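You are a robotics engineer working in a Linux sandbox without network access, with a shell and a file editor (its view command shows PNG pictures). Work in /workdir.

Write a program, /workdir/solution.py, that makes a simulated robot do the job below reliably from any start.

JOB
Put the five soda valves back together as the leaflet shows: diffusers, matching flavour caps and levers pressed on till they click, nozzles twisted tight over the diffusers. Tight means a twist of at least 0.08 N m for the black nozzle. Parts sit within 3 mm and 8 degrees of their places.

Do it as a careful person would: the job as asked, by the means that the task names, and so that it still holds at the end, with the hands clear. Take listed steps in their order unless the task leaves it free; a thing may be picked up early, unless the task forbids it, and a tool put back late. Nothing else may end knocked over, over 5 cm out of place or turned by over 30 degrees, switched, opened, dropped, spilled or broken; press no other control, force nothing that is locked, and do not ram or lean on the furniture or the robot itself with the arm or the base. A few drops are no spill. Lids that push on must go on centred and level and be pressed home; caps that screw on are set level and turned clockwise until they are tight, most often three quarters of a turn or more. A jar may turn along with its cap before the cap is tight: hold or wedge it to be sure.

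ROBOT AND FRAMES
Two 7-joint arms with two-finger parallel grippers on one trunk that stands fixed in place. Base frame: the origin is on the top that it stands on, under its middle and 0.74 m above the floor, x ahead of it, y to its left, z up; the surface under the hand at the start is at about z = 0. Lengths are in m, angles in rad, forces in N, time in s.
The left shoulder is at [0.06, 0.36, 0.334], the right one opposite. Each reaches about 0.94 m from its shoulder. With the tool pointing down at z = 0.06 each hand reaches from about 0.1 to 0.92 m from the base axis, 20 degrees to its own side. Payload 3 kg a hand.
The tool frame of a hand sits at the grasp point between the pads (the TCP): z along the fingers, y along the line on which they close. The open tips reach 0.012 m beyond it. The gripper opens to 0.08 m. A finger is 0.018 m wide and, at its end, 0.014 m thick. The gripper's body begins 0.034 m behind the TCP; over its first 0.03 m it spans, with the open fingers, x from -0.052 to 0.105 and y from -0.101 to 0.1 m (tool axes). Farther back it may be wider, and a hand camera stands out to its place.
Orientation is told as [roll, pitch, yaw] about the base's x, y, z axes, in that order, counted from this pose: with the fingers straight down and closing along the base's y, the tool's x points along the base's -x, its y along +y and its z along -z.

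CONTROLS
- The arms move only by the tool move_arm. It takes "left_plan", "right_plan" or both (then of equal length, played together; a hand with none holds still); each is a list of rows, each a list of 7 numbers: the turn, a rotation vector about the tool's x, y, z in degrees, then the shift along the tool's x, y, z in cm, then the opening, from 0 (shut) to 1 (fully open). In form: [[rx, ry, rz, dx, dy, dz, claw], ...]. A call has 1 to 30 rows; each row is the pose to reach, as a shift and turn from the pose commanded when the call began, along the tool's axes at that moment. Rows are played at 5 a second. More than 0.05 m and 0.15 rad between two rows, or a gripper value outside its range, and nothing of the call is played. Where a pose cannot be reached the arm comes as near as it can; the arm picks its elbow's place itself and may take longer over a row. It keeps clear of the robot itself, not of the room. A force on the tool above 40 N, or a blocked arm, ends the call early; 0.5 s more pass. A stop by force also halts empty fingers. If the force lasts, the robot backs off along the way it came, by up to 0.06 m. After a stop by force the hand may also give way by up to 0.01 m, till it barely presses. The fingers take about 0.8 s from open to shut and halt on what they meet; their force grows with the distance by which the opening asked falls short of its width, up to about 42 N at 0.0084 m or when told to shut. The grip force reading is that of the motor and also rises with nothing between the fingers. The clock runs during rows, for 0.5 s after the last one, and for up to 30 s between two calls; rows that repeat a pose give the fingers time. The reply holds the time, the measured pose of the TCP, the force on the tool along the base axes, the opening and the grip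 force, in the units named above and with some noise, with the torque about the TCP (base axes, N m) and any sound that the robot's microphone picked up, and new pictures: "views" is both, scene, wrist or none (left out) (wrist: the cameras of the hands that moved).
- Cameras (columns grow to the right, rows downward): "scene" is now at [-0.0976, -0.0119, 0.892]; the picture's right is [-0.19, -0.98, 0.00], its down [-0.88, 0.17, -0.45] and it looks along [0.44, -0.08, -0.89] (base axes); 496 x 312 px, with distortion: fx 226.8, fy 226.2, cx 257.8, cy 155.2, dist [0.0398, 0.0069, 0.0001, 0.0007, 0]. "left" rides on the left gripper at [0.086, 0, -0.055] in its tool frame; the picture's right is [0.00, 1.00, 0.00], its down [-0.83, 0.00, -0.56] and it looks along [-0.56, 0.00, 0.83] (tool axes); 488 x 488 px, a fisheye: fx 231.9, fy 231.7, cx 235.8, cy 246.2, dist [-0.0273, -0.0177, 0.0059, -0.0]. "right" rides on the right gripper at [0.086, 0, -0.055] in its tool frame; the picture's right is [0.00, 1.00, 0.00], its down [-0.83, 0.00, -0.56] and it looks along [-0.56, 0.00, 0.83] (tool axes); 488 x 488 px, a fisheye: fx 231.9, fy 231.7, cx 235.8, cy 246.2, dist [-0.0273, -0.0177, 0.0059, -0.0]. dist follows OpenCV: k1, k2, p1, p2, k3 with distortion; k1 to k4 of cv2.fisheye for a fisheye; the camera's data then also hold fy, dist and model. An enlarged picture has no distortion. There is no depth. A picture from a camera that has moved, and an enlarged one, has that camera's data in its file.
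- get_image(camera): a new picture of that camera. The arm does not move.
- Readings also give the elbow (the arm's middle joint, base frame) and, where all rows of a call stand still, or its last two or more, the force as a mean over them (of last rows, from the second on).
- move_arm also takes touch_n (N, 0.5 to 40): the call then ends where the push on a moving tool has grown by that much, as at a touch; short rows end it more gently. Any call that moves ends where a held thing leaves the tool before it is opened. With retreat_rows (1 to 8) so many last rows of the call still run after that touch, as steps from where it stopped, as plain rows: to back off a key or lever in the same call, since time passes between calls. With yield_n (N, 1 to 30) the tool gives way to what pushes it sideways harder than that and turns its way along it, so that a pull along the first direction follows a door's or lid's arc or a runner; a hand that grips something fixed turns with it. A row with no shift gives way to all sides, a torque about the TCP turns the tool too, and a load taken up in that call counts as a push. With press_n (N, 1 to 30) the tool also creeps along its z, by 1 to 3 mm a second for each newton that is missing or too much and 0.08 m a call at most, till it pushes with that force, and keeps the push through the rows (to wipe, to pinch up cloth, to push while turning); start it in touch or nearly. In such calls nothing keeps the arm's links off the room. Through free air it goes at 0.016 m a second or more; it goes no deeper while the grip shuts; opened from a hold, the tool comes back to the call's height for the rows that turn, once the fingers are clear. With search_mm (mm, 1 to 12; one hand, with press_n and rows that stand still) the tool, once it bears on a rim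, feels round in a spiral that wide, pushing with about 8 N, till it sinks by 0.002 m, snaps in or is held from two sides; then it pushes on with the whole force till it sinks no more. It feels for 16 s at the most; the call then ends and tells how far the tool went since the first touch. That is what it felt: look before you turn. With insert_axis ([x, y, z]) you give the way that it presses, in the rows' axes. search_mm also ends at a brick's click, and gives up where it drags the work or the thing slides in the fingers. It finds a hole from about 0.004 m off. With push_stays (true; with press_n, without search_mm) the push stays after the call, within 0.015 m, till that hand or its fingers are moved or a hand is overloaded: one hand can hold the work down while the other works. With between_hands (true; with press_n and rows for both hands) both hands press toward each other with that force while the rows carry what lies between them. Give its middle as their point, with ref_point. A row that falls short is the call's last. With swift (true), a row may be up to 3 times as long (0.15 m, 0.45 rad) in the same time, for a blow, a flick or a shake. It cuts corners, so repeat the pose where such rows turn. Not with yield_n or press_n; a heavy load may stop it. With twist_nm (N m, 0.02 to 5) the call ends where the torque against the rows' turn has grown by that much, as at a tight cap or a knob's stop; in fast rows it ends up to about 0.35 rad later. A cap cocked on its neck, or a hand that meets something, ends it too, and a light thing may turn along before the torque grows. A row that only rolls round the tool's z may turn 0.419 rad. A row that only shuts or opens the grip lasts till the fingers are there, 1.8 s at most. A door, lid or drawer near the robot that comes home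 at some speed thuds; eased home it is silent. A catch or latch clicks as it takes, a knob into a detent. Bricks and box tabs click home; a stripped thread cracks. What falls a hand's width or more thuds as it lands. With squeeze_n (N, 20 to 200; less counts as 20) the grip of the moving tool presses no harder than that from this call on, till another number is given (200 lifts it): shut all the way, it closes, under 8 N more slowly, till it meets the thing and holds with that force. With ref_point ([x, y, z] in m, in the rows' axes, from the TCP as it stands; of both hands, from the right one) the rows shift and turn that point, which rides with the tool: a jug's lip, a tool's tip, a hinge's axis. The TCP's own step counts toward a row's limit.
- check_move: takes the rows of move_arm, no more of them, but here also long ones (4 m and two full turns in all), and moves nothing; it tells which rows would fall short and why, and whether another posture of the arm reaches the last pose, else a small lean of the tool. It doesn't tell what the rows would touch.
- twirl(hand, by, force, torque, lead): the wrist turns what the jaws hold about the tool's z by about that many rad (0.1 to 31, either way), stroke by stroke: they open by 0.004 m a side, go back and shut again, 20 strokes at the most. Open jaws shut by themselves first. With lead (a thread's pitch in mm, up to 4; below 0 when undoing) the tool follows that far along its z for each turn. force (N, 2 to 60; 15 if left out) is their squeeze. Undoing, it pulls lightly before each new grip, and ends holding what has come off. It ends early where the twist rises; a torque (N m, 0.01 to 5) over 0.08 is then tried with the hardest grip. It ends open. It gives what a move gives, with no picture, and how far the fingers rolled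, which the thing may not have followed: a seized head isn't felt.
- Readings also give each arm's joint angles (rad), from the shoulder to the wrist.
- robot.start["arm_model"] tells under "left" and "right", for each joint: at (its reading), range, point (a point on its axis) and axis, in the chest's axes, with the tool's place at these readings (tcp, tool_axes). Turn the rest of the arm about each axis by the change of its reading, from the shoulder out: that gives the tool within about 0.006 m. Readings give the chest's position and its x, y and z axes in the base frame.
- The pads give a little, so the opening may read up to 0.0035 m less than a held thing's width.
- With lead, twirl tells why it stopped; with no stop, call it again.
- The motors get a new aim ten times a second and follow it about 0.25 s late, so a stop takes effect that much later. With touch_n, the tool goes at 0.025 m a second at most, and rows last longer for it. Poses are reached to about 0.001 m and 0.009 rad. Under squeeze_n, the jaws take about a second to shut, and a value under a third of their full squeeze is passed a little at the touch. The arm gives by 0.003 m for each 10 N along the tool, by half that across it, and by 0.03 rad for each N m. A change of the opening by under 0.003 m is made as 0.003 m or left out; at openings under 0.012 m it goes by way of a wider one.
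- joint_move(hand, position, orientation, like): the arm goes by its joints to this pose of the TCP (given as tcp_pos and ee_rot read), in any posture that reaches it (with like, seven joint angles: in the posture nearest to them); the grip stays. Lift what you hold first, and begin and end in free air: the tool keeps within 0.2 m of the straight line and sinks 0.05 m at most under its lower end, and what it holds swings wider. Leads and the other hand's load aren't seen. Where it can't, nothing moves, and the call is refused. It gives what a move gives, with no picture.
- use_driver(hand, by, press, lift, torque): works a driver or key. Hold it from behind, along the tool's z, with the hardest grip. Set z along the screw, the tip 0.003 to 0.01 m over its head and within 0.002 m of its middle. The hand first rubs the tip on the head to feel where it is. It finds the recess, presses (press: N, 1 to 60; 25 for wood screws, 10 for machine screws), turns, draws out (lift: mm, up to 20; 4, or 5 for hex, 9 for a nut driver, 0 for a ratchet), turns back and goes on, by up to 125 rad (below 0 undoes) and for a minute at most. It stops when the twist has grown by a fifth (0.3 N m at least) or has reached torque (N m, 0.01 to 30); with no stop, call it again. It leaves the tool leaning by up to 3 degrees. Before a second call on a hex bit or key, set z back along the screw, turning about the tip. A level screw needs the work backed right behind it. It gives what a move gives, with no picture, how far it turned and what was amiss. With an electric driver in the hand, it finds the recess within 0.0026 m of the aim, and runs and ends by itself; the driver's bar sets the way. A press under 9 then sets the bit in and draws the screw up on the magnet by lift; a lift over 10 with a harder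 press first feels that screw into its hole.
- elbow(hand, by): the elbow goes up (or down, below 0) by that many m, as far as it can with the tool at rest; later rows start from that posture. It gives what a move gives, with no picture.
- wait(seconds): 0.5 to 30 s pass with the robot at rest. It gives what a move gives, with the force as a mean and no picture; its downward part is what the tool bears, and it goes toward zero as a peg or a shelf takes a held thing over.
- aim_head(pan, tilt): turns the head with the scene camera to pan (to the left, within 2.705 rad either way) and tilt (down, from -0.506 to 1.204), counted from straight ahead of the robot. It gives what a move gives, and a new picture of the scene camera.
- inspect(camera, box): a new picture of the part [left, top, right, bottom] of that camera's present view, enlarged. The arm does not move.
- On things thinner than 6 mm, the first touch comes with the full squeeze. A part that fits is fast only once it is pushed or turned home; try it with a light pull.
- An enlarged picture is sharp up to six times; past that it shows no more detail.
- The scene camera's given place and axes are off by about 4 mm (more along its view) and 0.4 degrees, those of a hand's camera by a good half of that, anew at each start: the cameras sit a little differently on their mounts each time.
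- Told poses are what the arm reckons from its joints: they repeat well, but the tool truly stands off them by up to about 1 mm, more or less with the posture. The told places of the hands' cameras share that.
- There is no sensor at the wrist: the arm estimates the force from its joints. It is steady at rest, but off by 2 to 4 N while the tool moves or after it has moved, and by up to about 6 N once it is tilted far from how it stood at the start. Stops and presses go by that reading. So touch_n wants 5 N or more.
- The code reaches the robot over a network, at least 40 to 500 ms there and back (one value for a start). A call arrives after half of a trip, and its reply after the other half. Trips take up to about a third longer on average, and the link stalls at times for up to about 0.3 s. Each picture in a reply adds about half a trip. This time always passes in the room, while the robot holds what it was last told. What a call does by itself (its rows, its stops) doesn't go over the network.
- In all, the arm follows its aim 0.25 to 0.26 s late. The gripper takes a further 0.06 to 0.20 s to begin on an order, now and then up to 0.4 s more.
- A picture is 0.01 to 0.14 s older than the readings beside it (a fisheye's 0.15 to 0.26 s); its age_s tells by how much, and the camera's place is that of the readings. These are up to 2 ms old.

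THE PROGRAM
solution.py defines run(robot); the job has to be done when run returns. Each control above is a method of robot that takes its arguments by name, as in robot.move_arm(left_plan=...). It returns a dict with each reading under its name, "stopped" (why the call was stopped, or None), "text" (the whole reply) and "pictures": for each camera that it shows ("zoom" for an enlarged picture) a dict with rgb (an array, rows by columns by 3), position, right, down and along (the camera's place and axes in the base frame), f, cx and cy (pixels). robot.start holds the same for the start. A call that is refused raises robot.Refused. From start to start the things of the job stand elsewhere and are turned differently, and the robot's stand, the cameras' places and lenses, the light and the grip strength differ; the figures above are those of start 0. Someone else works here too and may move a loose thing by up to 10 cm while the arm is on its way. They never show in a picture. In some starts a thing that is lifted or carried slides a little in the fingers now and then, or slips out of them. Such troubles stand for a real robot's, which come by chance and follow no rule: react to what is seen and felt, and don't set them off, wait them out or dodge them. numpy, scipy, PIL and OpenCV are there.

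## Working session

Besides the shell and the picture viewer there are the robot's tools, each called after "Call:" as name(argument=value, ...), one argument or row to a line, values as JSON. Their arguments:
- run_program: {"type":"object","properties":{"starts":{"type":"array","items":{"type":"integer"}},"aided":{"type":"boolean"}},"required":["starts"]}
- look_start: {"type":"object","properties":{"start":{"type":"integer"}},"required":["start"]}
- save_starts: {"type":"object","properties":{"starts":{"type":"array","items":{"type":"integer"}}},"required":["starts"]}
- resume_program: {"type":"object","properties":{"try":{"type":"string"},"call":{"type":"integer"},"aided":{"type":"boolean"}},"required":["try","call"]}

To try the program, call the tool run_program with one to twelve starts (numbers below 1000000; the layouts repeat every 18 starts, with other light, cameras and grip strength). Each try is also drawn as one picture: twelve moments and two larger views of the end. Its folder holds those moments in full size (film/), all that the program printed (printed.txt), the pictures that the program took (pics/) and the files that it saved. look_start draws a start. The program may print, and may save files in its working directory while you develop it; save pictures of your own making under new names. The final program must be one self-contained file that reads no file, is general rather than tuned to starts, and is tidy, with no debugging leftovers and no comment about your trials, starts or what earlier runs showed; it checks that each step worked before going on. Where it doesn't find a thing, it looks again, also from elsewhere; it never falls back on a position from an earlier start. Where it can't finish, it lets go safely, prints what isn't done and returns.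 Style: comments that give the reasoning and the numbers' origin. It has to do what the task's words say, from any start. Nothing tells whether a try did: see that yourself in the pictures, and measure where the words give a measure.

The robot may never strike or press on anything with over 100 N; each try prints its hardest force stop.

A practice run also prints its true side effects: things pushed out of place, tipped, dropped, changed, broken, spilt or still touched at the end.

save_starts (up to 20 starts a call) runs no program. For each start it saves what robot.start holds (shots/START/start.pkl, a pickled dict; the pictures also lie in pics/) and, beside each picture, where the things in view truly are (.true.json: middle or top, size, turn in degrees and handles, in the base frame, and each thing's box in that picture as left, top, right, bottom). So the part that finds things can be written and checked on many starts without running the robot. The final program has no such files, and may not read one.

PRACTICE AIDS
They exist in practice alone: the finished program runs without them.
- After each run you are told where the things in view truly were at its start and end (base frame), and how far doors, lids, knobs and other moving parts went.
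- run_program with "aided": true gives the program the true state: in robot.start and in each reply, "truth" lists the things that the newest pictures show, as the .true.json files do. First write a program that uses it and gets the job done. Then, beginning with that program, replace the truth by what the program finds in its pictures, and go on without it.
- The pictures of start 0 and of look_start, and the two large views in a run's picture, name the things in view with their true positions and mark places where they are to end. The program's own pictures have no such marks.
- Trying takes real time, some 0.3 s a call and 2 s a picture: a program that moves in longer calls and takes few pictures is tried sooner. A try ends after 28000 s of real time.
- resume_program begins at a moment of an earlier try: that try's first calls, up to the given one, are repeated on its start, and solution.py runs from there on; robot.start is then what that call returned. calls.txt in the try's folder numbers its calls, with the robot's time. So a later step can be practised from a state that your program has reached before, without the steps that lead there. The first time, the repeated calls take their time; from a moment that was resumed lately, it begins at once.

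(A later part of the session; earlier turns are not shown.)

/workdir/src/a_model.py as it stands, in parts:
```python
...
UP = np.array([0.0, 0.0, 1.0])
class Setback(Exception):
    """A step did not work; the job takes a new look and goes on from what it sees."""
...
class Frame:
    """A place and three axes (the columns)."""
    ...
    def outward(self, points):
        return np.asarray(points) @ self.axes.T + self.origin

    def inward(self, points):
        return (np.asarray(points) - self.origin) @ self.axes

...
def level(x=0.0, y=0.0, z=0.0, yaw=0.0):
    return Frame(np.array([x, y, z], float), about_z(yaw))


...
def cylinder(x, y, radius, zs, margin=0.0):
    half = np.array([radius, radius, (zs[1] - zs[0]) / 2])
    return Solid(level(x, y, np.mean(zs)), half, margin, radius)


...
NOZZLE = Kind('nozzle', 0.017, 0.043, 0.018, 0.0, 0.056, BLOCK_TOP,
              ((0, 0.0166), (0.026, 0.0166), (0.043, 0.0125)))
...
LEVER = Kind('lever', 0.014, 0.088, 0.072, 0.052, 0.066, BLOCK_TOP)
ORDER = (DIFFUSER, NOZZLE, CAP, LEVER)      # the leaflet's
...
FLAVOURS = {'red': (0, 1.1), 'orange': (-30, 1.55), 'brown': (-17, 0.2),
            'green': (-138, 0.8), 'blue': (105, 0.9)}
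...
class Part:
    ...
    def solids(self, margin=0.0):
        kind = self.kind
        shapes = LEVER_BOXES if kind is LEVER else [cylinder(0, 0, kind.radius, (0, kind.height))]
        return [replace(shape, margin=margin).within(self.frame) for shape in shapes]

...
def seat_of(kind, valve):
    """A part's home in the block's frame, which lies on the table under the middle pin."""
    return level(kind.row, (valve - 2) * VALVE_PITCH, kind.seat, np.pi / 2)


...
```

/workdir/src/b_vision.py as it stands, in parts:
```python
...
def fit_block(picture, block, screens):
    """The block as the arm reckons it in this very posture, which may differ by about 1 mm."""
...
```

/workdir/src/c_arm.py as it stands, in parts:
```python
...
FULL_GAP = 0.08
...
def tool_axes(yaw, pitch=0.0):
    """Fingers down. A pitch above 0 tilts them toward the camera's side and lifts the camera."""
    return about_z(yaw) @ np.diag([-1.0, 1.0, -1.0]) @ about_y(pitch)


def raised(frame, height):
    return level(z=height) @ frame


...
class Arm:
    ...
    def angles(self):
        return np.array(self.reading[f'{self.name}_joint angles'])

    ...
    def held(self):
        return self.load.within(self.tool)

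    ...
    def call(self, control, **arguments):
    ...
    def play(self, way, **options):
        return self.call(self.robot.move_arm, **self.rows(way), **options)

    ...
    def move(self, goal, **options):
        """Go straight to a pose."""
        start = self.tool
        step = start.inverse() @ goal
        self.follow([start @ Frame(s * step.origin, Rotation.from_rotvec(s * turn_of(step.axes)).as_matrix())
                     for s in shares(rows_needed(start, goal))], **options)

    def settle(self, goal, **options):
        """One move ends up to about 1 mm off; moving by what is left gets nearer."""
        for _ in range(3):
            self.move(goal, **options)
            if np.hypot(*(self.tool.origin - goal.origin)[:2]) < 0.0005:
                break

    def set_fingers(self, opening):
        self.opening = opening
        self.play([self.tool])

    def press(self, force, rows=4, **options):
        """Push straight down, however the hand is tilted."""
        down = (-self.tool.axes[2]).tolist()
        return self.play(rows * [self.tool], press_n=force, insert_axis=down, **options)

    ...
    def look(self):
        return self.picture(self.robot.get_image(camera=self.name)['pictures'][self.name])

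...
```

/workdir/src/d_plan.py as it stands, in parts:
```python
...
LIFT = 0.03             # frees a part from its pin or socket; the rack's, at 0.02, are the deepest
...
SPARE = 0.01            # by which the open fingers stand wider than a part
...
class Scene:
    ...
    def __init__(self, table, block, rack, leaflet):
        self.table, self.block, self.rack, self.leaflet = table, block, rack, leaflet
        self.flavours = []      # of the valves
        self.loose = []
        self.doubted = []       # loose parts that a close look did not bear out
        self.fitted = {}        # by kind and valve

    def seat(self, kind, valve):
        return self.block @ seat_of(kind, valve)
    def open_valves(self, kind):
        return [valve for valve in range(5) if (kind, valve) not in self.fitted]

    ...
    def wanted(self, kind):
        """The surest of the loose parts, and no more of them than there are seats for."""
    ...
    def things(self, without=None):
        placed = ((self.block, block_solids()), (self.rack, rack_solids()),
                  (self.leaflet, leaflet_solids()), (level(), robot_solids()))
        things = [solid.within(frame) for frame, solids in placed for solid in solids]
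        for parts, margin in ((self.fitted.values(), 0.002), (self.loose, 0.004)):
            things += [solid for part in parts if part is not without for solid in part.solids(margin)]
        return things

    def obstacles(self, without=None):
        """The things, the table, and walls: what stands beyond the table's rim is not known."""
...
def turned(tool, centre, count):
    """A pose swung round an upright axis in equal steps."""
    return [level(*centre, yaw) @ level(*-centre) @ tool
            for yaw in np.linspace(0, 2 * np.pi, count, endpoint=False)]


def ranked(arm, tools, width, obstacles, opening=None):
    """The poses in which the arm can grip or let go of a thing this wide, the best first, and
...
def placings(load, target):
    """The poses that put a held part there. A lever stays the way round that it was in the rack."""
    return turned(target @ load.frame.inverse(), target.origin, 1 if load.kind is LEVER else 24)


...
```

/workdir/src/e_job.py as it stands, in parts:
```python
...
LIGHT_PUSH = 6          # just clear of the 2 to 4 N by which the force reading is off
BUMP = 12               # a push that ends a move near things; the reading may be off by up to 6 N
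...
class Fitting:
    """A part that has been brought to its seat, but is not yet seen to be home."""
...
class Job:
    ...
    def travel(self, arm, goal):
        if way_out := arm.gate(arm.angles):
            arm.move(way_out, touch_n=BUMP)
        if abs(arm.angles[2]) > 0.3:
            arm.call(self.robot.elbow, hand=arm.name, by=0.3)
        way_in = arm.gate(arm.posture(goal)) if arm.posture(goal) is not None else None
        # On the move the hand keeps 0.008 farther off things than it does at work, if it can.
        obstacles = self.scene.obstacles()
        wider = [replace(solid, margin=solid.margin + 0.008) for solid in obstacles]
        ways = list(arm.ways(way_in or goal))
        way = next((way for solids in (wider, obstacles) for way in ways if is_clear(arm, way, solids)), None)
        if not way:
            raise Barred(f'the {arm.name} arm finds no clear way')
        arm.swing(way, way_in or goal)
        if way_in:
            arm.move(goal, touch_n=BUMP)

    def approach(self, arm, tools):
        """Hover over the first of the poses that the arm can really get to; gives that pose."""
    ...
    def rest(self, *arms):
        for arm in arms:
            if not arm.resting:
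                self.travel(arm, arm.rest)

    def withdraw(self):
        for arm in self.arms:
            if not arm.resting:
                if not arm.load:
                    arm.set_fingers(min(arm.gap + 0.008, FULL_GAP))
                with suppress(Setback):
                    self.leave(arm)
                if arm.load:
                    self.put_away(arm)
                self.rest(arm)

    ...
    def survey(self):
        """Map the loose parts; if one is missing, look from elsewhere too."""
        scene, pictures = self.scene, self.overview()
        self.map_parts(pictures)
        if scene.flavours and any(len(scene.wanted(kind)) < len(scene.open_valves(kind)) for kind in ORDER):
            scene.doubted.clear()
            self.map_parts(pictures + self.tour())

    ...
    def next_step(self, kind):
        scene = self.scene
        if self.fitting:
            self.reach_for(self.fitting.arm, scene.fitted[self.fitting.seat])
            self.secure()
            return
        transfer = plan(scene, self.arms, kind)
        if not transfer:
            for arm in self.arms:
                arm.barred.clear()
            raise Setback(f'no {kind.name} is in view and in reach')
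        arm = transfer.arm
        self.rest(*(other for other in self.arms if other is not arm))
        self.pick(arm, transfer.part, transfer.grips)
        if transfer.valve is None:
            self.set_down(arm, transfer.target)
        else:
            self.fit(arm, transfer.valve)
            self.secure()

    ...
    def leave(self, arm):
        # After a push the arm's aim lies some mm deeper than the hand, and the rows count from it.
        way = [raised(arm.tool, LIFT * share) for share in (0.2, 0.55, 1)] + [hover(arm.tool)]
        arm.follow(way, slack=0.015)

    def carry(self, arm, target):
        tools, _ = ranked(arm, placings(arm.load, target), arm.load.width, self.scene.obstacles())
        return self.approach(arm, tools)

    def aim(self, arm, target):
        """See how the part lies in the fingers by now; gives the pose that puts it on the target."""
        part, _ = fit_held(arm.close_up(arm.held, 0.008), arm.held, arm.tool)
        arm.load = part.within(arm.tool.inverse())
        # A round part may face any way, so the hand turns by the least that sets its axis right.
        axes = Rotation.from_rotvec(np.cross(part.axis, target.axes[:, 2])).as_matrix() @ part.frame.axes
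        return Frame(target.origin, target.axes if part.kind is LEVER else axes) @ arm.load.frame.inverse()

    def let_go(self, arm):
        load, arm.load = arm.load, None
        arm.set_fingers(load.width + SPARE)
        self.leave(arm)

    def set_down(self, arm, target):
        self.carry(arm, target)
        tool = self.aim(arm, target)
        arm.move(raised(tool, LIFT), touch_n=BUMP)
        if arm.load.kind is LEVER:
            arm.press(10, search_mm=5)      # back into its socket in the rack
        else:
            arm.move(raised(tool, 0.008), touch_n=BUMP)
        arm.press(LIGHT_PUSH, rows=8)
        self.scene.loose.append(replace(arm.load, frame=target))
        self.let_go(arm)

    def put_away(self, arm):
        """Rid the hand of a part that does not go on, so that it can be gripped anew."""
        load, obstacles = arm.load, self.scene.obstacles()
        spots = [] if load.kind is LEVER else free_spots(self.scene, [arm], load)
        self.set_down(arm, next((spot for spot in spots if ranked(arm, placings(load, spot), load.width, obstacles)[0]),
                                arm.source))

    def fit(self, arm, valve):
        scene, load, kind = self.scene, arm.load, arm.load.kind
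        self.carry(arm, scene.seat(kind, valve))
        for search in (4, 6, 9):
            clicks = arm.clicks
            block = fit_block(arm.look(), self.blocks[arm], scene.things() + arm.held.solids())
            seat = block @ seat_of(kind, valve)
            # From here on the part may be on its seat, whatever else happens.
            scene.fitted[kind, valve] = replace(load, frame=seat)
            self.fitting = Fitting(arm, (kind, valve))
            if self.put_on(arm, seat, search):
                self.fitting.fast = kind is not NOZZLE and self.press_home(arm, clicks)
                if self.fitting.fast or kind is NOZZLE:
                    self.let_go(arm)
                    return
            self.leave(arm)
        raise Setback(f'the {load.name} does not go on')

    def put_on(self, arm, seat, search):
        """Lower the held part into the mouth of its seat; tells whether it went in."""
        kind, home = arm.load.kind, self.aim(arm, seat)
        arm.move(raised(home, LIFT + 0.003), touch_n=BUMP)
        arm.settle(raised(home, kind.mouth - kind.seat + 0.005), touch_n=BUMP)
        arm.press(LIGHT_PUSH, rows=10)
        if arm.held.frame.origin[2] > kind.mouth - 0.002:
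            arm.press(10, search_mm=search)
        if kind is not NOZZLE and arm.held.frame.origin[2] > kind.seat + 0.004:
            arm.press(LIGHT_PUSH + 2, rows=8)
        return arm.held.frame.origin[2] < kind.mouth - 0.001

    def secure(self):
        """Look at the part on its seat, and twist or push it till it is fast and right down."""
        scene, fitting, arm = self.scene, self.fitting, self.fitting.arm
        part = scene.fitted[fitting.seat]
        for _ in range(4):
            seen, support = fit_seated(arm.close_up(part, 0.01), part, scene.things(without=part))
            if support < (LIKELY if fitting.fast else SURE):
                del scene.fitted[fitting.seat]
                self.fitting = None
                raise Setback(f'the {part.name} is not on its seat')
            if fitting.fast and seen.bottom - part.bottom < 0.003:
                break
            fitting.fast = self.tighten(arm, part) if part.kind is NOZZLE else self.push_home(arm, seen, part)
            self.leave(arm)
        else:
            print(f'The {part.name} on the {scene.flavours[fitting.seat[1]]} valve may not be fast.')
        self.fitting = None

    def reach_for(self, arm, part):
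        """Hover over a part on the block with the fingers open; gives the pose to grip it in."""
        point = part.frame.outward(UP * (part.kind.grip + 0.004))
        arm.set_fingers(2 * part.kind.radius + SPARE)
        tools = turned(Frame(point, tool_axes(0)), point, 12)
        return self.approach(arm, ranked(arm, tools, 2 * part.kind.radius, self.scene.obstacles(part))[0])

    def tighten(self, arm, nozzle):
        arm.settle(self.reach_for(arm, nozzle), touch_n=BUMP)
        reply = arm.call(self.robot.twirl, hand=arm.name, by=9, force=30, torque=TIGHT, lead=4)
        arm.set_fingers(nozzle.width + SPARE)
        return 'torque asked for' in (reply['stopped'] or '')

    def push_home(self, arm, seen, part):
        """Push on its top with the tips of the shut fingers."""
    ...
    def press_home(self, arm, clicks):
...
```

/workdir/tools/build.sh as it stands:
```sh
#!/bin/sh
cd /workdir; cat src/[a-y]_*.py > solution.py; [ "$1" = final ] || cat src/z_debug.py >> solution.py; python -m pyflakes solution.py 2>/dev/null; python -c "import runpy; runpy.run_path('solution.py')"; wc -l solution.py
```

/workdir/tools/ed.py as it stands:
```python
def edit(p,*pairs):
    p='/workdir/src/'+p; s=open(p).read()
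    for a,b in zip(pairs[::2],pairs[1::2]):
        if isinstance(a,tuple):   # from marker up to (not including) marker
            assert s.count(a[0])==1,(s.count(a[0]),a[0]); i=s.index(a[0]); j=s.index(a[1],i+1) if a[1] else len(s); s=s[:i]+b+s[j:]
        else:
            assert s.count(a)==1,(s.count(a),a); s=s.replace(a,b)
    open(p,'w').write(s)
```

```bash
cd /workdir/tools && python3 - <<'E'
from ed import edit
edit('d_plan.py',
"        self.fitted = {}        # by kind and valve\n",
"        self.fitted = {}        # by kind and valve\n        self.squeeze = 0.0      # by which the margins are cut when nothing else is left\n",
"        return things\n", "        return [replace(solid, margin=solid.margin - self.squeeze) for solid in things]\n",
)
edit('e_job.py',
"abs(arm.angles[2]) > 0.3", "abs(arm.angles[2]) > 0.6",
'''        obstacles = self.scene.obstacles()
        wider''','''        obstacles = self.scene.obstacles() + [cylinder(*arm.other_shoulder[:2], 0.14, (0.24, 0.44))]
        wider''',
('''                if not arm.load:
                    arm.set_fingers(min(''', "                if arm.load:\n                    self.put_away"),
'''                with suppress(Setback):
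                    self.back_off(arm)
''',
"if scene.flavours and any(len(scene.wanted(kind)) < len(scene.open_valves(kind)) for kind in ORDER):",
"if scene.squeeze or any(len(scene.wanted(kind)) < len(scene.open_valves(kind)) for kind in ORDER):",
"if one is missing, look", "if one is missing or seems out of reach, look",
'''            self.reach_for(self.fitting.arm, scene.fitted[self.fitting.seat])
''','''            self.reach_for_fitting()
''',
"            raise Setback(f'no {kind.name} is in view and in reach')\n",
"            scene.squeeze = min(scene.squeeze + 0.001, 0.003)\n            raise Setback(f'no {kind.name} is in view and in reach')\n",
"        if transfer.valve is None:\n", "        scene.squeeze = 0.0\n        if transfer.valve is None:\n",
("    def carry(", "    def aim("),
'''    def back_off(self, arm):
        """Leave with the held part, unless it holds fast where it is."""
        if not arm.load:
            arm.set_fingers(min(arm.gap + 0.008, FULL_GAP))
        elif arm.play([raised(arm.tool, 0.012)], touch_n=BUMP)['stopped']:
            self.let_go(arm)
        self.leave(arm)

    def carry(self, arm, target):
        tools, _ = ranked(arm, placings(arm.load, target), arm.load.width, self.scene.obstacles())
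        return self.approach(arm, tools)

    def measure_seat(self, arm, kind, valve):
        screens = self.scene.things() + (arm.held.solids() if arm.load else [])
        return fit_block(arm.look(), self.blocks[arm], screens) @ seat_of(kind, valve)

''',
"        arm.set_fingers(load.width + SPARE)\n        self.leave(arm)\n", "        arm.set_fingers(load.width + SPARE)\n",
("        else:\n            arm.move(raised(tool, 0.008)", "    def put_away("),
'''        arm.press(LIGHT_PUSH, rows=16)      # time enough to creep down by the whole lift
        self.scene.loose.append(replace(arm.load, frame=target))
        self.let_go(arm)
        self.leave(arm)

''',
("        for search in (4, 6, 9):", "    def secure("),
'''        for search in (4, 6, 9):
            seat = self.measure_seat(arm, kind, valve)
            home = self.aim(arm, seat)
            if kind is not LEVER and seat.inward(home.origin)[2] > kind.grip + 0.009:
                raise Setback(f'the {load.name} has slid to the very tips of the fingers')
            # From here on the part may be on its seat, whatever else happens.
            scene.fitted[kind, valve] = replace(load, frame=seat)
            self.fitting = Fitting(arm, (kind, valve))
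            if self.put_on(arm, home, search):
                self.fitting.fast = kind is not NOZZLE
                self.let_go(arm)
                self.leave(arm)
            else:
                self.back_off(arm)
            if not arm.load:
                return
        raise Setback(f'the {load.name} does not go on')

    def put_on(self, arm, home, search):
        """Feel the held part into its seat; tells whether it clicked or, a nozzle, is on its boss."""
        kind, clicks = arm.load.kind, arm.clicks
        arm.move(raised(home, LIFT + 0.003), touch_n=BUMP)
        arm.settle(raised(home, kind.mouth - kind.seat + 0.005), touch_n=BUMP)
        arm.press(LIGHT_PUSH, rows=10)
        if arm.held.bottom > kind.mouth - 0.002:
            arm.press(10, search_mm=search)
        if kind is NOZZLE:
            return arm.held.bottom < kind.mouth + 0.004
        if arm.held.bottom > kind.seat + 0.004:
            arm.press(LIGHT_PUSH + 2, rows=8)
        return (arm.held.bottom < kind.mouth - 0.001 or arm.clicks > clicks) and self.press_home(arm, clicks)

''',
"scene, fitting, arm = self.scene, self.fitting, self.fitting.arm\n        part = scene.fitted[fitting.seat]\n        for _ in range(4):\n",
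"scene, fitting = self.scene, self.fitting\n        for _ in range(4):\n            arm, part = fitting.arm, scene.fitted[fitting.seat]\n",
'''self.tighten(arm, part) if part.kind is NOZZLE else self.push_home(arm, seen, part)
            self.leave(arm)''','''self.tighten() if part.kind is NOZZLE else self.push_home(arm, seen, part)
            self.leave(fitting.arm)''',
("    def reach_for(", "        reply = arm.call(self.robot.twirl"),
'''    def reach_for_fitting(self):
        """Hover upright over the part that is being fitted; gives the pose to grip it in. The
        other hand takes over where the one that brought the part only gets there leaning."""
        scene, fitting = self.scene, self.fitting
        part = scene.fitted[fitting.seat]
        point, width = part.frame.outward(UP * (part.kind.grip + 0.004)), 2 * part.kind.radius
        tools = {arm: ranked(arm, turned(Frame(point, tool_axes(0)), point, 12), width, scene.obstacles(part))[0]
                 for arm in self.arms}
        arm = fitting.arm = max(self.arms, key=lambda arm: (bool(tools[arm]), arm is fitting.arm))
        self.make_room_for(arm)
        arm.set_fingers(width + SPARE)
        grip = self.approach(arm, tools[arm])
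        seat = self.measure_seat(arm, *fitting.seat)
        scene.fitted[fitting.seat] = replace(part, frame=seat)
        return level(*seat.origin - part.frame.origin) @ grip

    def tighten(self):
        grip, arm = self.reach_for_fitting(), self.fitting.arm
        arm.settle(grip, touch_n=BUMP)
''',
"arm.set_fingers(nozzle.width + SPARE)\n        return 'torque", "arm.set_fingers(2 * NOZZLE.radius + SPARE)\n        return 'torque",
"        self.rest(*(other for other in self.arms if other is not arm))\n", "        self.make_room_for(arm)\n",
"    def withdraw(self):", "    def make_room_for(self, arm):\n        self.rest(*(other for other in self.arms if other is not arm))\n\n    def withdraw(self):",
)
edit('d_plan.py', "        self.flavours = []      # of the valves", "        self.flavours = list(FLAVOURS)      # of the valves, put in order once the rings are read")
E
cd /workdir; tools/build.sh; python3 -c "import solution"; grep -n "barred" src/*.py | cut -c1-140
```

```text
1687 solution.py
src/c_arm.py:62:        self.barred = []        # poses that it has failed to get to
src/c_arm.py:135:    def was_barred_from(self, tool):
src/c_arm.py:136:        return any(rows_needed(tool, other) < 0.5 for other in self.barred)
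src/d_plan.py:141:        total = np.inf if arm.was_barred_from(tool) else 0.1 * tool.axes[0, 0]
src/e_job.py:77:            arm.barred.append(tool)
src/e_job.py:191:                arm.barred.clear()
```

Call:
run_program(
  starts=[68,22,26,4,21,28,31,34,35,38],
  aided=true,
)

```text
start 68: the program ran to its end; ended at 1398 s after 821 calls; force stops 0; side effects: none; picture: runs/024_start68/film.png
truly, at the start (base frame, m): white diffuser middle [0.14, 0.042, 0.011], turned -130.0 degrees; white diffuser middle [0.222, 0.254, 0.011], turned 137.0 degrees; white diffuser middle [0.177, -0.186, 0.011], turned -93.0 degrees; white diffuser middle [0.444, 0.184, 0.011], turned 93.0 degrees; white diffuser middle [0.482, -0.001, 0.011], turned -30.0 degrees; black nozzle middle [0.247, 0.144, 0.022], turned -15.0 degrees; black nozzle middle [0.17, -0.024, 0.022], turned 42.0 degrees; black nozzle middle [0.364, 0.08, 0.022], turned -22.0 degrees; black nozzle middle [0.448, 0.091, 0.022], turned 90.0 degrees; black nozzle middle [0.241, -0.011, 0.022], turned 0.0 degrees; brown flavour cap middle [0.411, -0.44, 0.009], turned 109.0 degrees; orange flavour cap middle [0.206, -0.329, 0.009], turned 26.0 degrees; blue flavour cap middle [0.551, -0.562, 0.009], turned 43.0 degrees; green flavour cap middle [0.249, -0.67, 0.009], turned -32.0 degrees; red flavour cap middle [0.449, -0.278, 0.009], turned 95.0 degrees; cup lever middle [0.375, -0.505, 0.05], turned -90.0 degrees
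truly, at the end (base frame, m): white diffuser middle [0.315, -0.366, 0.067], turned 16.0 degrees; black nozzle middle [0.315, -0.162, 0.072], turned 123.0 degrees; black nozzle middle [0.315, -0.298, 0.072], turned -101.0 degrees; black nozzle middle [0.315, -0.366, 0.072], turned -169.0 degrees; black nozzle middle [0.315, -0.094, 0.072], turned -27.0 degrees; black nozzle middle [0.315, -0.23, 0.072], turned 150.0 degrees; brown flavour cap middle [0.263, -0.094, 0.059], turned 159.0 degrees; orange flavour cap middle [0.263, -0.162, 0.059], turned -95.0 degrees; blue flavour cap middle [0.263, -0.23, 0.059], turned -1.0 degrees; green flavour cap middle [0.263, -0.298, 0.059], turned -32.0 degrees; red flavour cap middle [0.263, -0.366, 0.059], turned 110.0 degrees; cup lever middle [0.367, -0.094, 0.094], turned -90.0 degrees; cup lever middle [0.367, -0.162, 0.094], turned -90.0 degrees; cup lever middle [0.367, -0.366, 0.094], turned -90.0 degrees; cup lever middle [0.367, -0.23, 0.094], turned -90.0 degrees; cup lever middle [0.367, -0.298, 0.094], turned -90.0 degrees
Looking again: the left arm fell short
Looking again: the left arm does not get there
Looking again: the left arm does not get there
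calls 809 clock 1397.6 real 1493

start 22: the program ran to its end; ended at 1211 s after 685 calls; force stops 0; side effects: none; picture: runs/024_start22/film.png
truly, at the start (base frame, m): white diffuser middle [0.64, 0.085, 0.011], turned -173.0 degrees; white diffuser middle [0.235, -0.093, 0.011], turned -102.0 degrees; white diffuser middle [0.193, 0.033, 0.011], turned -23.0 degrees; white diffuser middle [0.159, -0.061, 0.011], turned 81.0 degrees; white diffuser middle [0.483, -0.04, 0.011], turned 13.0 degrees; black nozzle middle [0.19, 0.125, 0.022], turned 0.0 degrees; black nozzle middle [0.11, -0.089, 0.022], turned 179.0 degrees; black nozzle middle [0.473, -0.12, 0.022], turned -60.0 degrees; black nozzle middle [0.462, 0.06, 0.022], turned -104.0 degrees; black nozzle middle [0.287, 0.117, 0.022], turned 132.0 degrees; brown flavour cap middle [0.586, -0.554, 0.009], turned -99.0 degrees; orange flavour cap middle [0.655, -0.473, 0.009], turned -107.0 degrees; blue flavour cap middle [0.263, -0.136, 0.009], turned 124.0 degrees; green flavour cap middle [0.272, -0.458, 0.009], turned -179.0 degrees; red flavour cap middle [0.215, -0.406, 0.009], turned -75.0 degrees; cup lever middle [0.425, -0.405, 0.05], turned -90.0 degrees
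truly, at the end (base frame, m): white diffuser middle [0.365, -0.062, 0.067], turned 22.0 degrees; black nozzle middle [0.365, 0.006, 0.072], turned 150.0 degrees; black nozzle middle [0.365, -0.13, 0.072], turned -76.0 degrees; black nozzle middle [0.365, -0.198, 0.072], turned 166.0 degrees; black nozzle middle [0.365, -0.266, 0.072], turned 31.0 degrees; black nozzle middle [0.365, -0.062, 0.072], turned -62.0 degrees; brown flavour cap middle [0.313, 0.006, 0.059], turned -113.0 degrees; orange flavour cap middle [0.313, -0.062, 0.059], turned 176.0 degrees; blue flavour cap middle [0.313, -0.13, 0.059], turned 124.0 degrees; green flavour cap middle [0.313, -0.198, 0.059], turned 60.0 degrees; red flavour cap middle [0.313, -0.266, 0.059], turned -119.0 degrees; cup lever middle [0.417, -0.266, 0.094], turned -90.0 degrees; cup lever middle [0.417, -0.13, 0.094], turned -90.0 degrees; cup lever middle [0.417, -0.198, 0.094], turned -90.0 degrees; cup lever middle [0.417, -0.062, 0.094], turned -90.0 degrees; cup lever middle [0.417, 0.006, 0.094], turned -90.0 degrees
Looking again: the left arm does not get there
calls 685 clock 1210.6 real 1223

start 26: the program ran to its end; ended at 1171 s after 690 calls; force stops 0; side effects: none; picture: runs/024_start26/film.png
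truly, at the start (base frame, m): white diffuser middle [0.345, 0.349, 0.011], turned -127.0 degrees; white diffuser middle [0.467, 0.115, 0.011], turned 19.0 degrees; white diffuser middle [0.434, 0.249, 0.011], turned -22.0 degrees; white diffuser middle [0.451, 0.348, 0.011], turned 166.0 degrees; white diffuser middle [0.314, 0.39, 0.011], turned -128.0 degrees; black nozzle middle [0.31, 0.222, 0.022], turned -71.0 degrees; black nozzle middle [0.266, 0.153, 0.022], turned -77.0 degrees; black nozzle middle [0.49, -0.15, 0.022], turned -136.0 degrees; black nozzle middle [0.168, 0.168, 0.022], turned 29.0 degrees; black nozzle middle [0.442, 0.194, 0.022], turned 119.0 degrees; brown flavour cap middle [0.188, -0.055, 0.009], turned 39.0 degrees; orange flavour cap middle [0.259, -0.194, 0.009], turned 93.0 degrees; blue flavour cap middle [0.098, -0.231, 0.009], turned 24.0 degrees; green flavour cap middle [0.372, -0.485, 0.009], turned 97.0 degrees; red flavour cap middle [0.252, -0.072, 0.009], turned 140.0 degrees; cup lever middle [0.425, -0.305, 0.05], turned -90.0 degrees
truly, at the end (base frame, m): white diffuser middle [0.365, -0.166, 0.067], turned 22.0 degrees; black nozzle middle [0.365, -0.03, 0.072], turned -175.0 degrees; black nozzle middle [0.365, 0.038, 0.072], turned 165.0 degrees; black nozzle middle [0.365, -0.166, 0.072], turned 90.0 degrees; black nozzle middle [0.365, 0.106, 0.072], turned -167.0 degrees; black nozzle middle [0.365, -0.098, 0.072], turned 97.0 degrees; brown flavour cap middle [0.313, 0.106, 0.059], turned 25.0 degrees; orange flavour cap middle [0.313, 0.038, 0.059], turned 77.0 degrees; blue flavour cap middle [0.313, -0.03, 0.059], turned 160.0 degrees; green flavour cap middle [0.313, -0.098, 0.059], turned -15.0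 degrees; red flavour cap middle [0.313, -0.166, 0.059], turned 156.0 degrees; cup lever middle [0.417, 0.038, 0.094], turned -90.0 degrees; cup lever middle [0.417, 0.106, 0.094], turned -90.0 degrees; cup lever middle [0.417, -0.166, 0.094], turned -90.0 degrees; cup lever middle [0.417, -0.098, 0.094], turned -90.0 degrees; cup lever middle [0.417, -0.03, 0.094], turned -90.0 degrees
Looking again: the black nozzle has slid to the very tips of the fingers
calls 690 clock 1170.7 real 1267

start 4: the program ran to its end; ended at 864 s after 502 calls; force stops 0; side effects: none; picture: runs/024_start4/film.png
truly, at the start (base frame, m): white diffuser middle [0.64, 0.085, 0.011], turned -173.0 degrees; white diffuser middle [0.234, -0.093, 0.011], turned -102.0 degrees; white diffuser middle [0.193, 0.033, 0.011], turned -23.0 degrees; white diffuser middle [0.159, -0.061, 0.011], turned 81.0 degrees; white diffuser middle [0.483, -0.04, 0.011], turned 13.0 degrees; black nozzle middle [0.19, 0.125, 0.022], turned 0.0 degrees; black nozzle middle [0.11, -0.089, 0.022], turned 179.0 degrees; black nozzle middle [0.473, -0.12, 0.022], turned -60.0 degrees; black nozzle middle [0.462, 0.06, 0.022], turned -104.0 degrees; black nozzle middle [0.287, 0.117, 0.022], turned 132.0 degrees; brown flavour cap middle [0.586, -0.555, 0.009], turned -99.0 degrees; orange flavour cap middle [0.655, -0.473, 0.009], turned -107.0 degrees; blue flavour cap middle [0.263, -0.136, 0.009], turned 124.0 degrees; green flavour cap middle [0.272, -0.458, 0.009], turned -179.0 degrees; red flavour cap middle [0.215, -0.407, 0.009], turned -75.0 degrees; cup lever middle [0.425, -0.405, 0.05], turned -90.0 degrees
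truly, at the end (base frame, m): white diffuser middle [0.365, -0.198, 0.067], turned 161.0 degrees; white diffuser middle [0.365, -0.062, 0.067], turned -69.0 degrees; white diffuser middle [0.365, -0.13, 0.067], turned 66.0 degrees; black nozzle middle [0.365, 0.006, 0.072], turned 152.0 degrees; black nozzle middle [0.11, -0.089, 0.022], turned 179.0 degrees; black nozzle middle [0.365, -0.266, 0.072], turned 76.0 degrees; black nozzle middle [0.365, -0.198, 0.072], turned 109.0 degrees; black nozzle middle [0.545, 0.226, 0.017], turned 92.0 degrees; brown flavour cap middle [0.586, -0.555, 0.009], turned -99.0 degrees; blue flavour cap middle [0.263, -0.136, 0.009], turned 124.0 degrees; green flavour cap middle [0.272, -0.458, 0.009], turned -179.0 degrees; red flavour cap middle [0.215, -0.407, 0.009], turned -75.0 degrees; cup lever middle [0.425, -0.405, 0.05], turned -90.0 degrees; cup lever middle [0.425, -0.465, 0.05], turned -90.0 degrees; cup lever middle [0.425, -0.525, 0.05], turned -90.0 degrees; cup lever middle [0.485, -0.435, 0.05], turned -90.0 degrees
Looking again: the right arm does not get over the block
Looking again: the left arm does not get there
Looking again: the white diffuser is not where it was
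Looking again: the black nozzle slipped out of the fingers
Looking again: the black nozzle slipped out of the fingers
Looking again: stopped in row 1 (right hand): the force on the tool changed by as much as was asked; the commanded pose now lies on the row's line, as far along as the tool got
Looking again: the black nozzle is not on its seat
Looking again: stopped in row 1 (right hand): the force on the tool changed by as much as was asked; the commanded pose now lies on the row's line, as far along as the tool got
Not finished: the black nozzle is not on its seat
calls 502 clock 863.4 real 976

start 21: the program ran to its end; ended at 1175 s after 687 calls; force stops 0; side effects: none; picture: runs/024_start21/film.png
truly, at the start (base frame, m): white diffuser middle [0.09, 0.22, 0.011], turned -11.0 degrees; white diffuser middle [0.442, 0.333, 0.011], turned 175.0 degrees; white diffuser middle [0.241, 0.093, 0.011], turned 118.0 degrees; white diffuser middle [0.206, 0.153, 0.011], turned 30.0 degrees; white diffuser middle [0.235, 0.246, 0.011], turned 46.0 degrees; black nozzle middle [0.314, 0.224, 0.022], turned -159.0 degrees; black nozzle middle [0.401, 0.194, 0.022], turned 144.0 degrees; black nozzle middle [0.448, 0.282, 0.022], turned -2.0 degrees; black nozzle middle [0.472, -0.024, 0.022], turned -30.0 degrees; black nozzle middle [0.221, 0.386, 0.022], turned -161.0 degrees; brown flavour cap middle [0.653, -0.269, 0.009], turned -95.0 degrees; orange flavour cap middle [0.328, -0.313, 0.009], turned -18.0 degrees; blue flavour cap middle [0.521, -0.263, 0.009], turned 27.0 degrees; green flavour cap middle [0.383, -0.402, 0.009], turned -33.0 degrees; red flavour cap middle [0.313, -0.242, 0.009], turned 56.0 degrees; cup lever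 middle [0.425, -0.305, 0.05], turned -90.0 degrees
truly, at the end (base frame, m): white diffuser middle [0.365, -0.03, 0.067], turned -146.0 degrees; white diffuser middle [0.365, -0.098, 0.067], turned 134.0 degrees; white diffuser middle [0.365, 0.106, 0.067], turned 44.0 degrees; white diffuser middle [0.365, 0.038, 0.067], turned 31.0 degrees; black nozzle middle [0.365, -0.03, 0.072], turned 98.0 degrees; black nozzle middle [0.365, -0.098, 0.072], turned 114.0 degrees; black nozzle middle [0.365, 0.106, 0.072], turned -165.0 degrees; black nozzle middle [0.365, -0.166, 0.072], turned -179.0 degrees; black nozzle middle [0.455, 0.494, 0.017], turned -85.0 degrees; brown flavour cap middle [0.653, -0.269, 0.009], turned -95.0 degrees; orange flavour cap middle [0.328, -0.313, 0.009], turned -18.0 degrees; blue flavour cap middle [0.521, -0.263, 0.009], turned 27.0 degrees; green flavour cap middle [0.383, -0.402, 0.009], turned -33.0 degrees; red flavour cap middle [0.313, -0.242, 0.009], turned 56.0 degrees; cup lever middle [0.425, -0.305, 0.05], turned -90.0 degrees; cup lever middle [0.425, -0.365, 0.05], turned -90.0 degrees
The white diffuser on the blue valve may not be fast.
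Looking again: the black nozzle slipped out of the fingers
Looking again: the black nozzle is not where it was
Looking again: the black nozzle is not where it was
Looking again: the black nozzle is not where it was
Looking again: the black nozzle is not where it was
Looking again: the black nozzle is not where it was
Looking again: the black nozzle is not where it was
Looking again: the black nozzle is not where it was
Not finished: the black nozzle is not where it was
calls 687 clock 1174.7 real 1153

start 28: the program ran to its end; ended at 360 s after 139 calls; force stops 0; side effects: none; picture: runs/024_start28/film.png
truly, at the start (base frame, m): white diffuser middle [0.294, 0.441, 0.011], turned -16.0 degrees; white diffuser middle [0.472, 0.543, 0.011], turned 139.0 degrees; white diffuser middle [0.249, 0.308, 0.011], turned 72.0 degrees; white diffuser middle [0.234, 0.216, 0.011], turned 45.0 degrees; white diffuser middle [0.546, 0.152, 0.011], turned -118.0 degrees; black nozzle middle [0.334, 0.496, 0.022], turned -29.0 degrees; black nozzle middle [0.492, 0.041, 0.022], turned 107.0 degrees; black nozzle middle [0.214, 0.382, 0.022], turned 0.0 degrees; black nozzle middle [0.506, 0.285, 0.022], turned -113.0 degrees; black nozzle middle [0.576, 0.444, 0.022], turned -15.0 degrees; brown flavour cap middle [0.497, -0.022, 0.009], turned 7.0 degrees; orange flavour cap middle [0.359, -0.217, 0.009], turned -12.0 degrees; blue flavour cap middle [0.243, -0.341, 0.009], turned -127.0 degrees; green flavour cap middle [0.213, -0.262, 0.009], turned 36.0 degrees; red flavour cap middle [0.486, -0.378, 0.009], turned 26.0 degrees; cup lever middle [0.425, -0.205, 0.05], turned -90.0 degrees
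truly, at the end (base frame, m): white diffuser middle [0.294, 0.441, 0.011], turned -16.0 degrees; white diffuser middle [0.472, 0.543, 0.011], turned 139.0 degrees; white diffuser middle [0.249, 0.308, 0.011], turned 72.0 degrees; white diffuser middle [0.234, 0.216, 0.011], turned 45.0 degrees; white diffuser middle [0.546, 0.152, 0.011], turned -118.0 degrees; black nozzle middle [0.334, 0.496, 0.022], turned -29.0 degrees; black nozzle middle [0.492, 0.041, 0.022], turned 107.0 degrees; black nozzle middle [0.214, 0.382, 0.022], turned 0.0 degrees; black nozzle middle [0.506, 0.285, 0.022], turned -113.0 degrees; black nozzle middle [0.576, 0.444, 0.022], turned -15.0 degrees; brown flavour cap middle [0.497, -0.022, 0.009], turned 7.0 degrees; orange flavour cap middle [0.359, -0.217, 0.009], turned -12.0 degrees; blue flavour cap middle [0.243, -0.341, 0.009], turned -127.0 degrees; green flavour cap middle [0.213, -0.262, 0.009], turned 36.0 degrees; red flavour cap middle [0.486, -0.378, 0.009], turned 26.0 degrees; cup lever middle [0.425, -0.205, 0.05], turned -90.0 degrees
Looking again: the left arm does not get over the block
Looking again: the left arm does not get over the block
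Looking again: the left arm does not get over the block
Looking again: the left arm does not get over the block
Looking again: the left arm does not get over the block
Looking again: the left arm does not get over the block
Looking again: the left arm does not get over the block
Looking again: the left arm does not get over the block
Not finished: the left arm does not get over the block
calls 139 clock 359.2 real 634

start 31: the program ran to its end; ended at 1675 s after 896 calls; force stops 0; side effects: none; picture: runs/024_start31/film.png
truly, at the start (base frame, m): white diffuser middle [0.322, 0.353, 0.011], turned 62.0 degrees; white diffuser middle [0.535, 0.291, 0.011], turned 20.0 degrees; white diffuser middle [0.29, 0.413, 0.011], turned 58.0 degrees; white diffuser middle [0.444, 0.52, 0.011], turned 137.0 degrees; black nozzle middle [0.46, 0.215, 0.022], turned 0.0 degrees; black nozzle middle [0.591, 0.494, 0.022], turned -114.0 degrees; black nozzle middle [0.466, 0.097, 0.022], turned 146.0 degrees; black nozzle middle [0.376, 0.431, 0.022], turned 153.0 degrees; brown flavour cap middle [0.629, -0.224, 0.009], turned 16.0 degrees; orange flavour cap middle [0.158, -0.276, 0.009], turned 29.0 degrees; blue flavour cap middle [0.352, -0.274, 0.009], turned 138.0 degrees; green flavour cap middle [0.231, -0.406, 0.009], turned 82.0 degrees; red flavour cap middle [0.145, -0.022, 0.009], turned -144.0 degrees; cup lever middle [0.425, -0.205, 0.05], turned -90.0 degrees; cup lever middle [0.425, -0.265, 0.05], turned -90.0 degrees; cup lever middle [0.425, -0.325, 0.05], turned -90.0 degrees
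truly, at the end (base frame, m): white diffuser middle [0.365, -0.066, 0.067], turned -83.0 degrees; white diffuser middle [0.365, 0.138, 0.067], turned 43.0 degrees; white diffuser middle [0.365, 0.002, 0.067], turned 121.0 degrees; white diffuser middle [0.365, 0.07, 0.067], turned -26.0 degrees; black nozzle middle [0.365, 0.07, 0.072], turned 161.0 degrees; black nozzle middle [0.365, -0.066, 0.072], turned 97.0 degrees; black nozzle middle [0.365, 0.002, 0.072], turned 12.0 degrees; black nozzle middle [0.365, 0.206, 0.072], turned -3.0 degrees; black nozzle middle [0.365, 0.138, 0.072], turned -41.0 degrees; brown flavour cap middle [0.313, 0.206, 0.059], turned -74.0 degrees; orange flavour cap middle [0.158, -0.276, 0.009], turned 29.0 degrees; blue flavour cap middle [0.313, 0.07, 0.059], turned 138.0 degrees; green flavour cap middle [0.313, 0.002, 0.059], turned -129.0 degrees; red flavour cap middle [0.313, -0.066, 0.059], turned 95.0 degrees; cup lever middle [0.425, -0.205, 0.05], turned -90.0 degrees; cup lever middle [0.425, -0.265, 0.05], turned -90.0 degrees
The green cap on the green valve may not be fast.
Looking again: the left arm does not get there
Looking again: the right arm does not get there
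Looking again: no cap is in view and in reach
Looking again: the left arm does not get there
Looking again: the right arm does not get there
Looking again: no cap is in view and in reach
Looking again: the left arm does not get there
Looking again: the right arm does not get there
Not finished: no cap is in view and in reach
calls 896 clock 1674.7 real 1532

start 34: the program ran to its end; ended at 704 s after 408 calls; force stops 0; side effects: none; picture: runs/024_start34/film.png
truly, at the start (base frame, m): white diffuser middle [0.312, 0.472, 0.011], turned 157.0 degrees; white diffuser middle [0.194, 0.381, 0.011], turned 122.0 degrees; white diffuser middle [0.256, 0.068, 0.011], turned 123.0 degrees; white diffuser middle [0.363, 0.42, 0.011], turned 25.0 degrees; white diffuser middle [0.512, 0.044, 0.011], turned -158.0 degrees; black nozzle middle [0.428, 0.275, 0.022], turned -57.0 degrees; black nozzle middle [0.293, 0.295, 0.022], turned 93.0 degrees; black nozzle middle [0.47, 0.183, 0.022], turned -39.0 degrees; black nozzle middle [0.269, 0.414, 0.022], turned 179.0 degrees; black nozzle middle [0.173, 0.222, 0.022], turned -66.0 degrees; brown flavour cap middle [0.479, -0.149, 0.009], turned -41.0 degrees; orange flavour cap middle [0.542, -0.291, 0.009], turned 117.0 degrees; blue flavour cap middle [0.559, -0.352, 0.009], turned 167.0 degrees; green flavour cap middle [0.161, -0.132, 0.009], turned -98.0 degrees; red flavour cap middle [0.462, -0.031, 0.009], turned 147.0 degrees; cup lever middle [0.425, -0.305, 0.05], turned -90.0 degrees
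truly, at the end (base frame, m): white diffuser middle [0.365, -0.098, 0.067], turned 156.0 degrees; white diffuser middle [0.14, 0.434, 0.011], turned 124.0 degrees; white diffuser middle [0.365, 0.106, 0.067], turned 123.0 degrees; white diffuser middle [0.365, -0.03, 0.067], turned 25.0 degrees; white diffuser middle [0.365, -0.166, 0.067], turned -144.0 degrees; black nozzle middle [0.428, 0.275, 0.022], turned -57.0 degrees; black nozzle middle [0.293, 0.295, 0.022], turned 93.0 degrees; black nozzle middle [0.47, 0.183, 0.022], turned -39.0 degrees; black nozzle middle [0.612, 0.353, 0.022], turned 179.0 degrees; black nozzle middle [0.173, 0.222, 0.022], turned -66.0 degrees; brown flavour cap middle [0.479, -0.149, 0.009], turned -41.0 degrees; orange flavour cap middle [0.542, -0.291, 0.009], turned 117.0 degrees; blue flavour cap middle [0.559, -0.352, 0.009], turned 167.0 degrees; green flavour cap middle [0.161, -0.132, 0.009], turned -98.0 degrees; red flavour cap middle [0.462, -0.031, 0.009], turned 147.0 degrees; cup lever middle [0.425, -0.305, 0.05], turned -90.0 degrees
Looking again: the white diffuser is not where it was
Looking again: no diffuser is in view and in reach
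Looking again: no diffuser is in view and in reach
Looking again: no diffuser is in view and in reach
Looking again: no diffuser is in view and in reach
Looking again: no diffuser is in view and in reach
Looking again: no diffuser is in view and in reach
Looking again: no diffuser is in view and in reach
Not finished: no diffuser is in view and in reach
calls 408 clock 704.2 real 891

start 35: the program ran to its end; ended at 1460 s after 741 calls; force stops 0; side effects: none; picture: runs/024_start35/film.png
truly, at the start (base frame, m): white diffuser middle [0.531, 0.44, 0.011], turned -53.0 degrees; white diffuser middle [0.473, 0.197, 0.011], turned 98.0 degrees; white diffuser middle [0.349, 0.412, 0.011], turned 148.0 degrees; white diffuser middle [0.208, 0.026, 0.011], turned -41.0 degrees; white diffuser middle [0.472, 0.327, 0.011], turned -103.0 degrees; black nozzle middle [0.271, 0.425, 0.022], turned -60.0 degrees; black nozzle middle [0.44, 0.139, 0.022], turned -100.0 degrees; black nozzle middle [0.266, 0.311, 0.022], turned 176.0 degrees; black nozzle middle [0.389, 0.348, 0.022], turned -170.0 degrees; black nozzle middle [0.374, 0.288, 0.022], turned 57.0 degrees; brown flavour cap middle [0.087, -0.058, 0.009], turned 143.0 degrees; orange flavour cap middle [0.379, -0.482, 0.009], turned 146.0 degrees; blue flavour cap middle [0.194, -0.06, 0.009], turned -164.0 degrees; green flavour cap middle [0.282, -0.416, 0.009], turned 177.0 degrees; red flavour cap middle [0.05, -0.213, 0.009], turned 3.0 degrees; cup lever middle [0.375, -0.255, 0.05], turned -90.0 degrees
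truly, at the end (base frame, m): white diffuser middle [0.315, 0.156, 0.067], turned 100.0 degrees; white diffuser middle [0.315, 0.088, 0.067], turned 155.0 degrees; white diffuser middle [0.315, 0.02, 0.067], turned -87.0 degrees; black nozzle middle [0.315, 0.02, 0.072], turned 108.0 degrees; black nozzle middle [0.315, -0.048, 0.072], turned 44.0 degrees; black nozzle middle [0.315, 0.088, 0.072], turned -2.0 degrees; black nozzle middle [0.315, -0.116, 0.072], turned -5.0 degrees; black nozzle middle [0.315, 0.156, 0.072], turned 164.0 degrees; brown flavour cap middle [0.263, 0.156, 0.059], turned -22.0 degrees; orange flavour cap middle [0.263, 0.088, 0.059], turned 10.0 degrees; blue flavour cap middle [0.263, 0.02, 0.059], turned -164.0 degrees; green flavour cap middle [0.263, -0.048, 0.059], turned -49.0 degrees; red flavour cap middle [0.263, -0.116, 0.059], turned -42.0 degrees; cup lever middle [0.367, 0.156, 0.094], turned -90.0 degrees; cup lever middle [0.367, 0.088, 0.094], turned -90.0 degrees; cup lever middle [0.367, 0.02, 0.094], turned -90.0 degrees
Looking again: the black nozzle is not where it was
Looking again: the right arm does not get there
calls 741 clock 1459.5 real 1413

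start 38: the program ran to its end; ended at 1207 s after 671 calls; force stops 0; side effects: none; picture: runs/024_start38/film.png
truly, at the start (base frame, m): white diffuser middle [0.506, 0.412, 0.011], turned 57.0 degrees; white diffuser middle [0.21, 0.555, 0.011], turned -111.0 degrees; white diffuser middle [0.186, 0.122, 0.011], turned 153.0 degrees; white diffuser middle [0.221, 0.484, 0.011], turned -46.0 degrees; white diffuser middle [0.562, 0.479, 0.011], turned -135.0 degrees; black nozzle middle [0.525, 0.563, 0.022], turned 44.0 degrees; black nozzle middle [0.445, 0.321, 0.022], turned 105.0 degrees; black nozzle middle [0.166, 0.217, 0.022], turned -142.0 degrees; black nozzle middle [0.382, 0.402, 0.022], turned -19.0 degrees; black nozzle middle [0.416, 0.254, 0.022], turned 29.0 degrees; brown flavour cap middle [0.435, -0.044, 0.009], turned 72.0 degrees; orange flavour cap middle [0.413, -0.349, 0.009], turned -40.0 degrees; blue flavour cap middle [0.125, -0.219, 0.009], turned -131.0 degrees; green flavour cap middle [0.287, -0.234, 0.009], turned -19.0 degrees; red flavour cap middle [0.444, 0.056, 0.009], turned 17.0 degrees; cup lever middle [0.375, -0.155, 0.05], turned -90.0 degrees
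truly, at the end (base frame, m): white diffuser middle [0.315, 0.12, 0.067], turned -32.0 degrees; white diffuser middle [0.315, 0.256, 0.067], turned 154.0 degrees; white diffuser middle [0.315, 0.188, 0.067], turned -75.0 degrees; black nozzle middle [0.315, -0.016, 0.072], turned -167.0 degrees; black nozzle middle [0.315, 0.188, 0.072], turned -135.0 degrees; black nozzle middle [0.315, 0.12, 0.072], turned 9.0 degrees; black nozzle middle [0.315, 0.052, 0.072], turned -8.0 degrees; black nozzle middle [0.315, 0.256, 0.072], turned -120.0 degrees; brown flavour cap middle [0.263, 0.256, 0.059], turned 57.0 degrees; orange flavour cap middle [0.263, 0.188, 0.059], turned -175.0 degrees; blue flavour cap middle [0.263, 0.12, 0.059], turned 34.0 degrees; green flavour cap middle [0.263, 0.052, 0.059], turned 175.0 degrees; red flavour cap middle [0.263, -0.016, 0.059], turned -148.0 degrees; cup lever middle [0.367, 0.188, 0.094], turned -90.0 degrees; cup lever middle [0.367, 0.12, 0.094], turned -90.0 degrees; cup lever middle [0.367, 0.052, 0.094], turned -90.0 degrees
calls 671 clock 1206.6 real 1189
```

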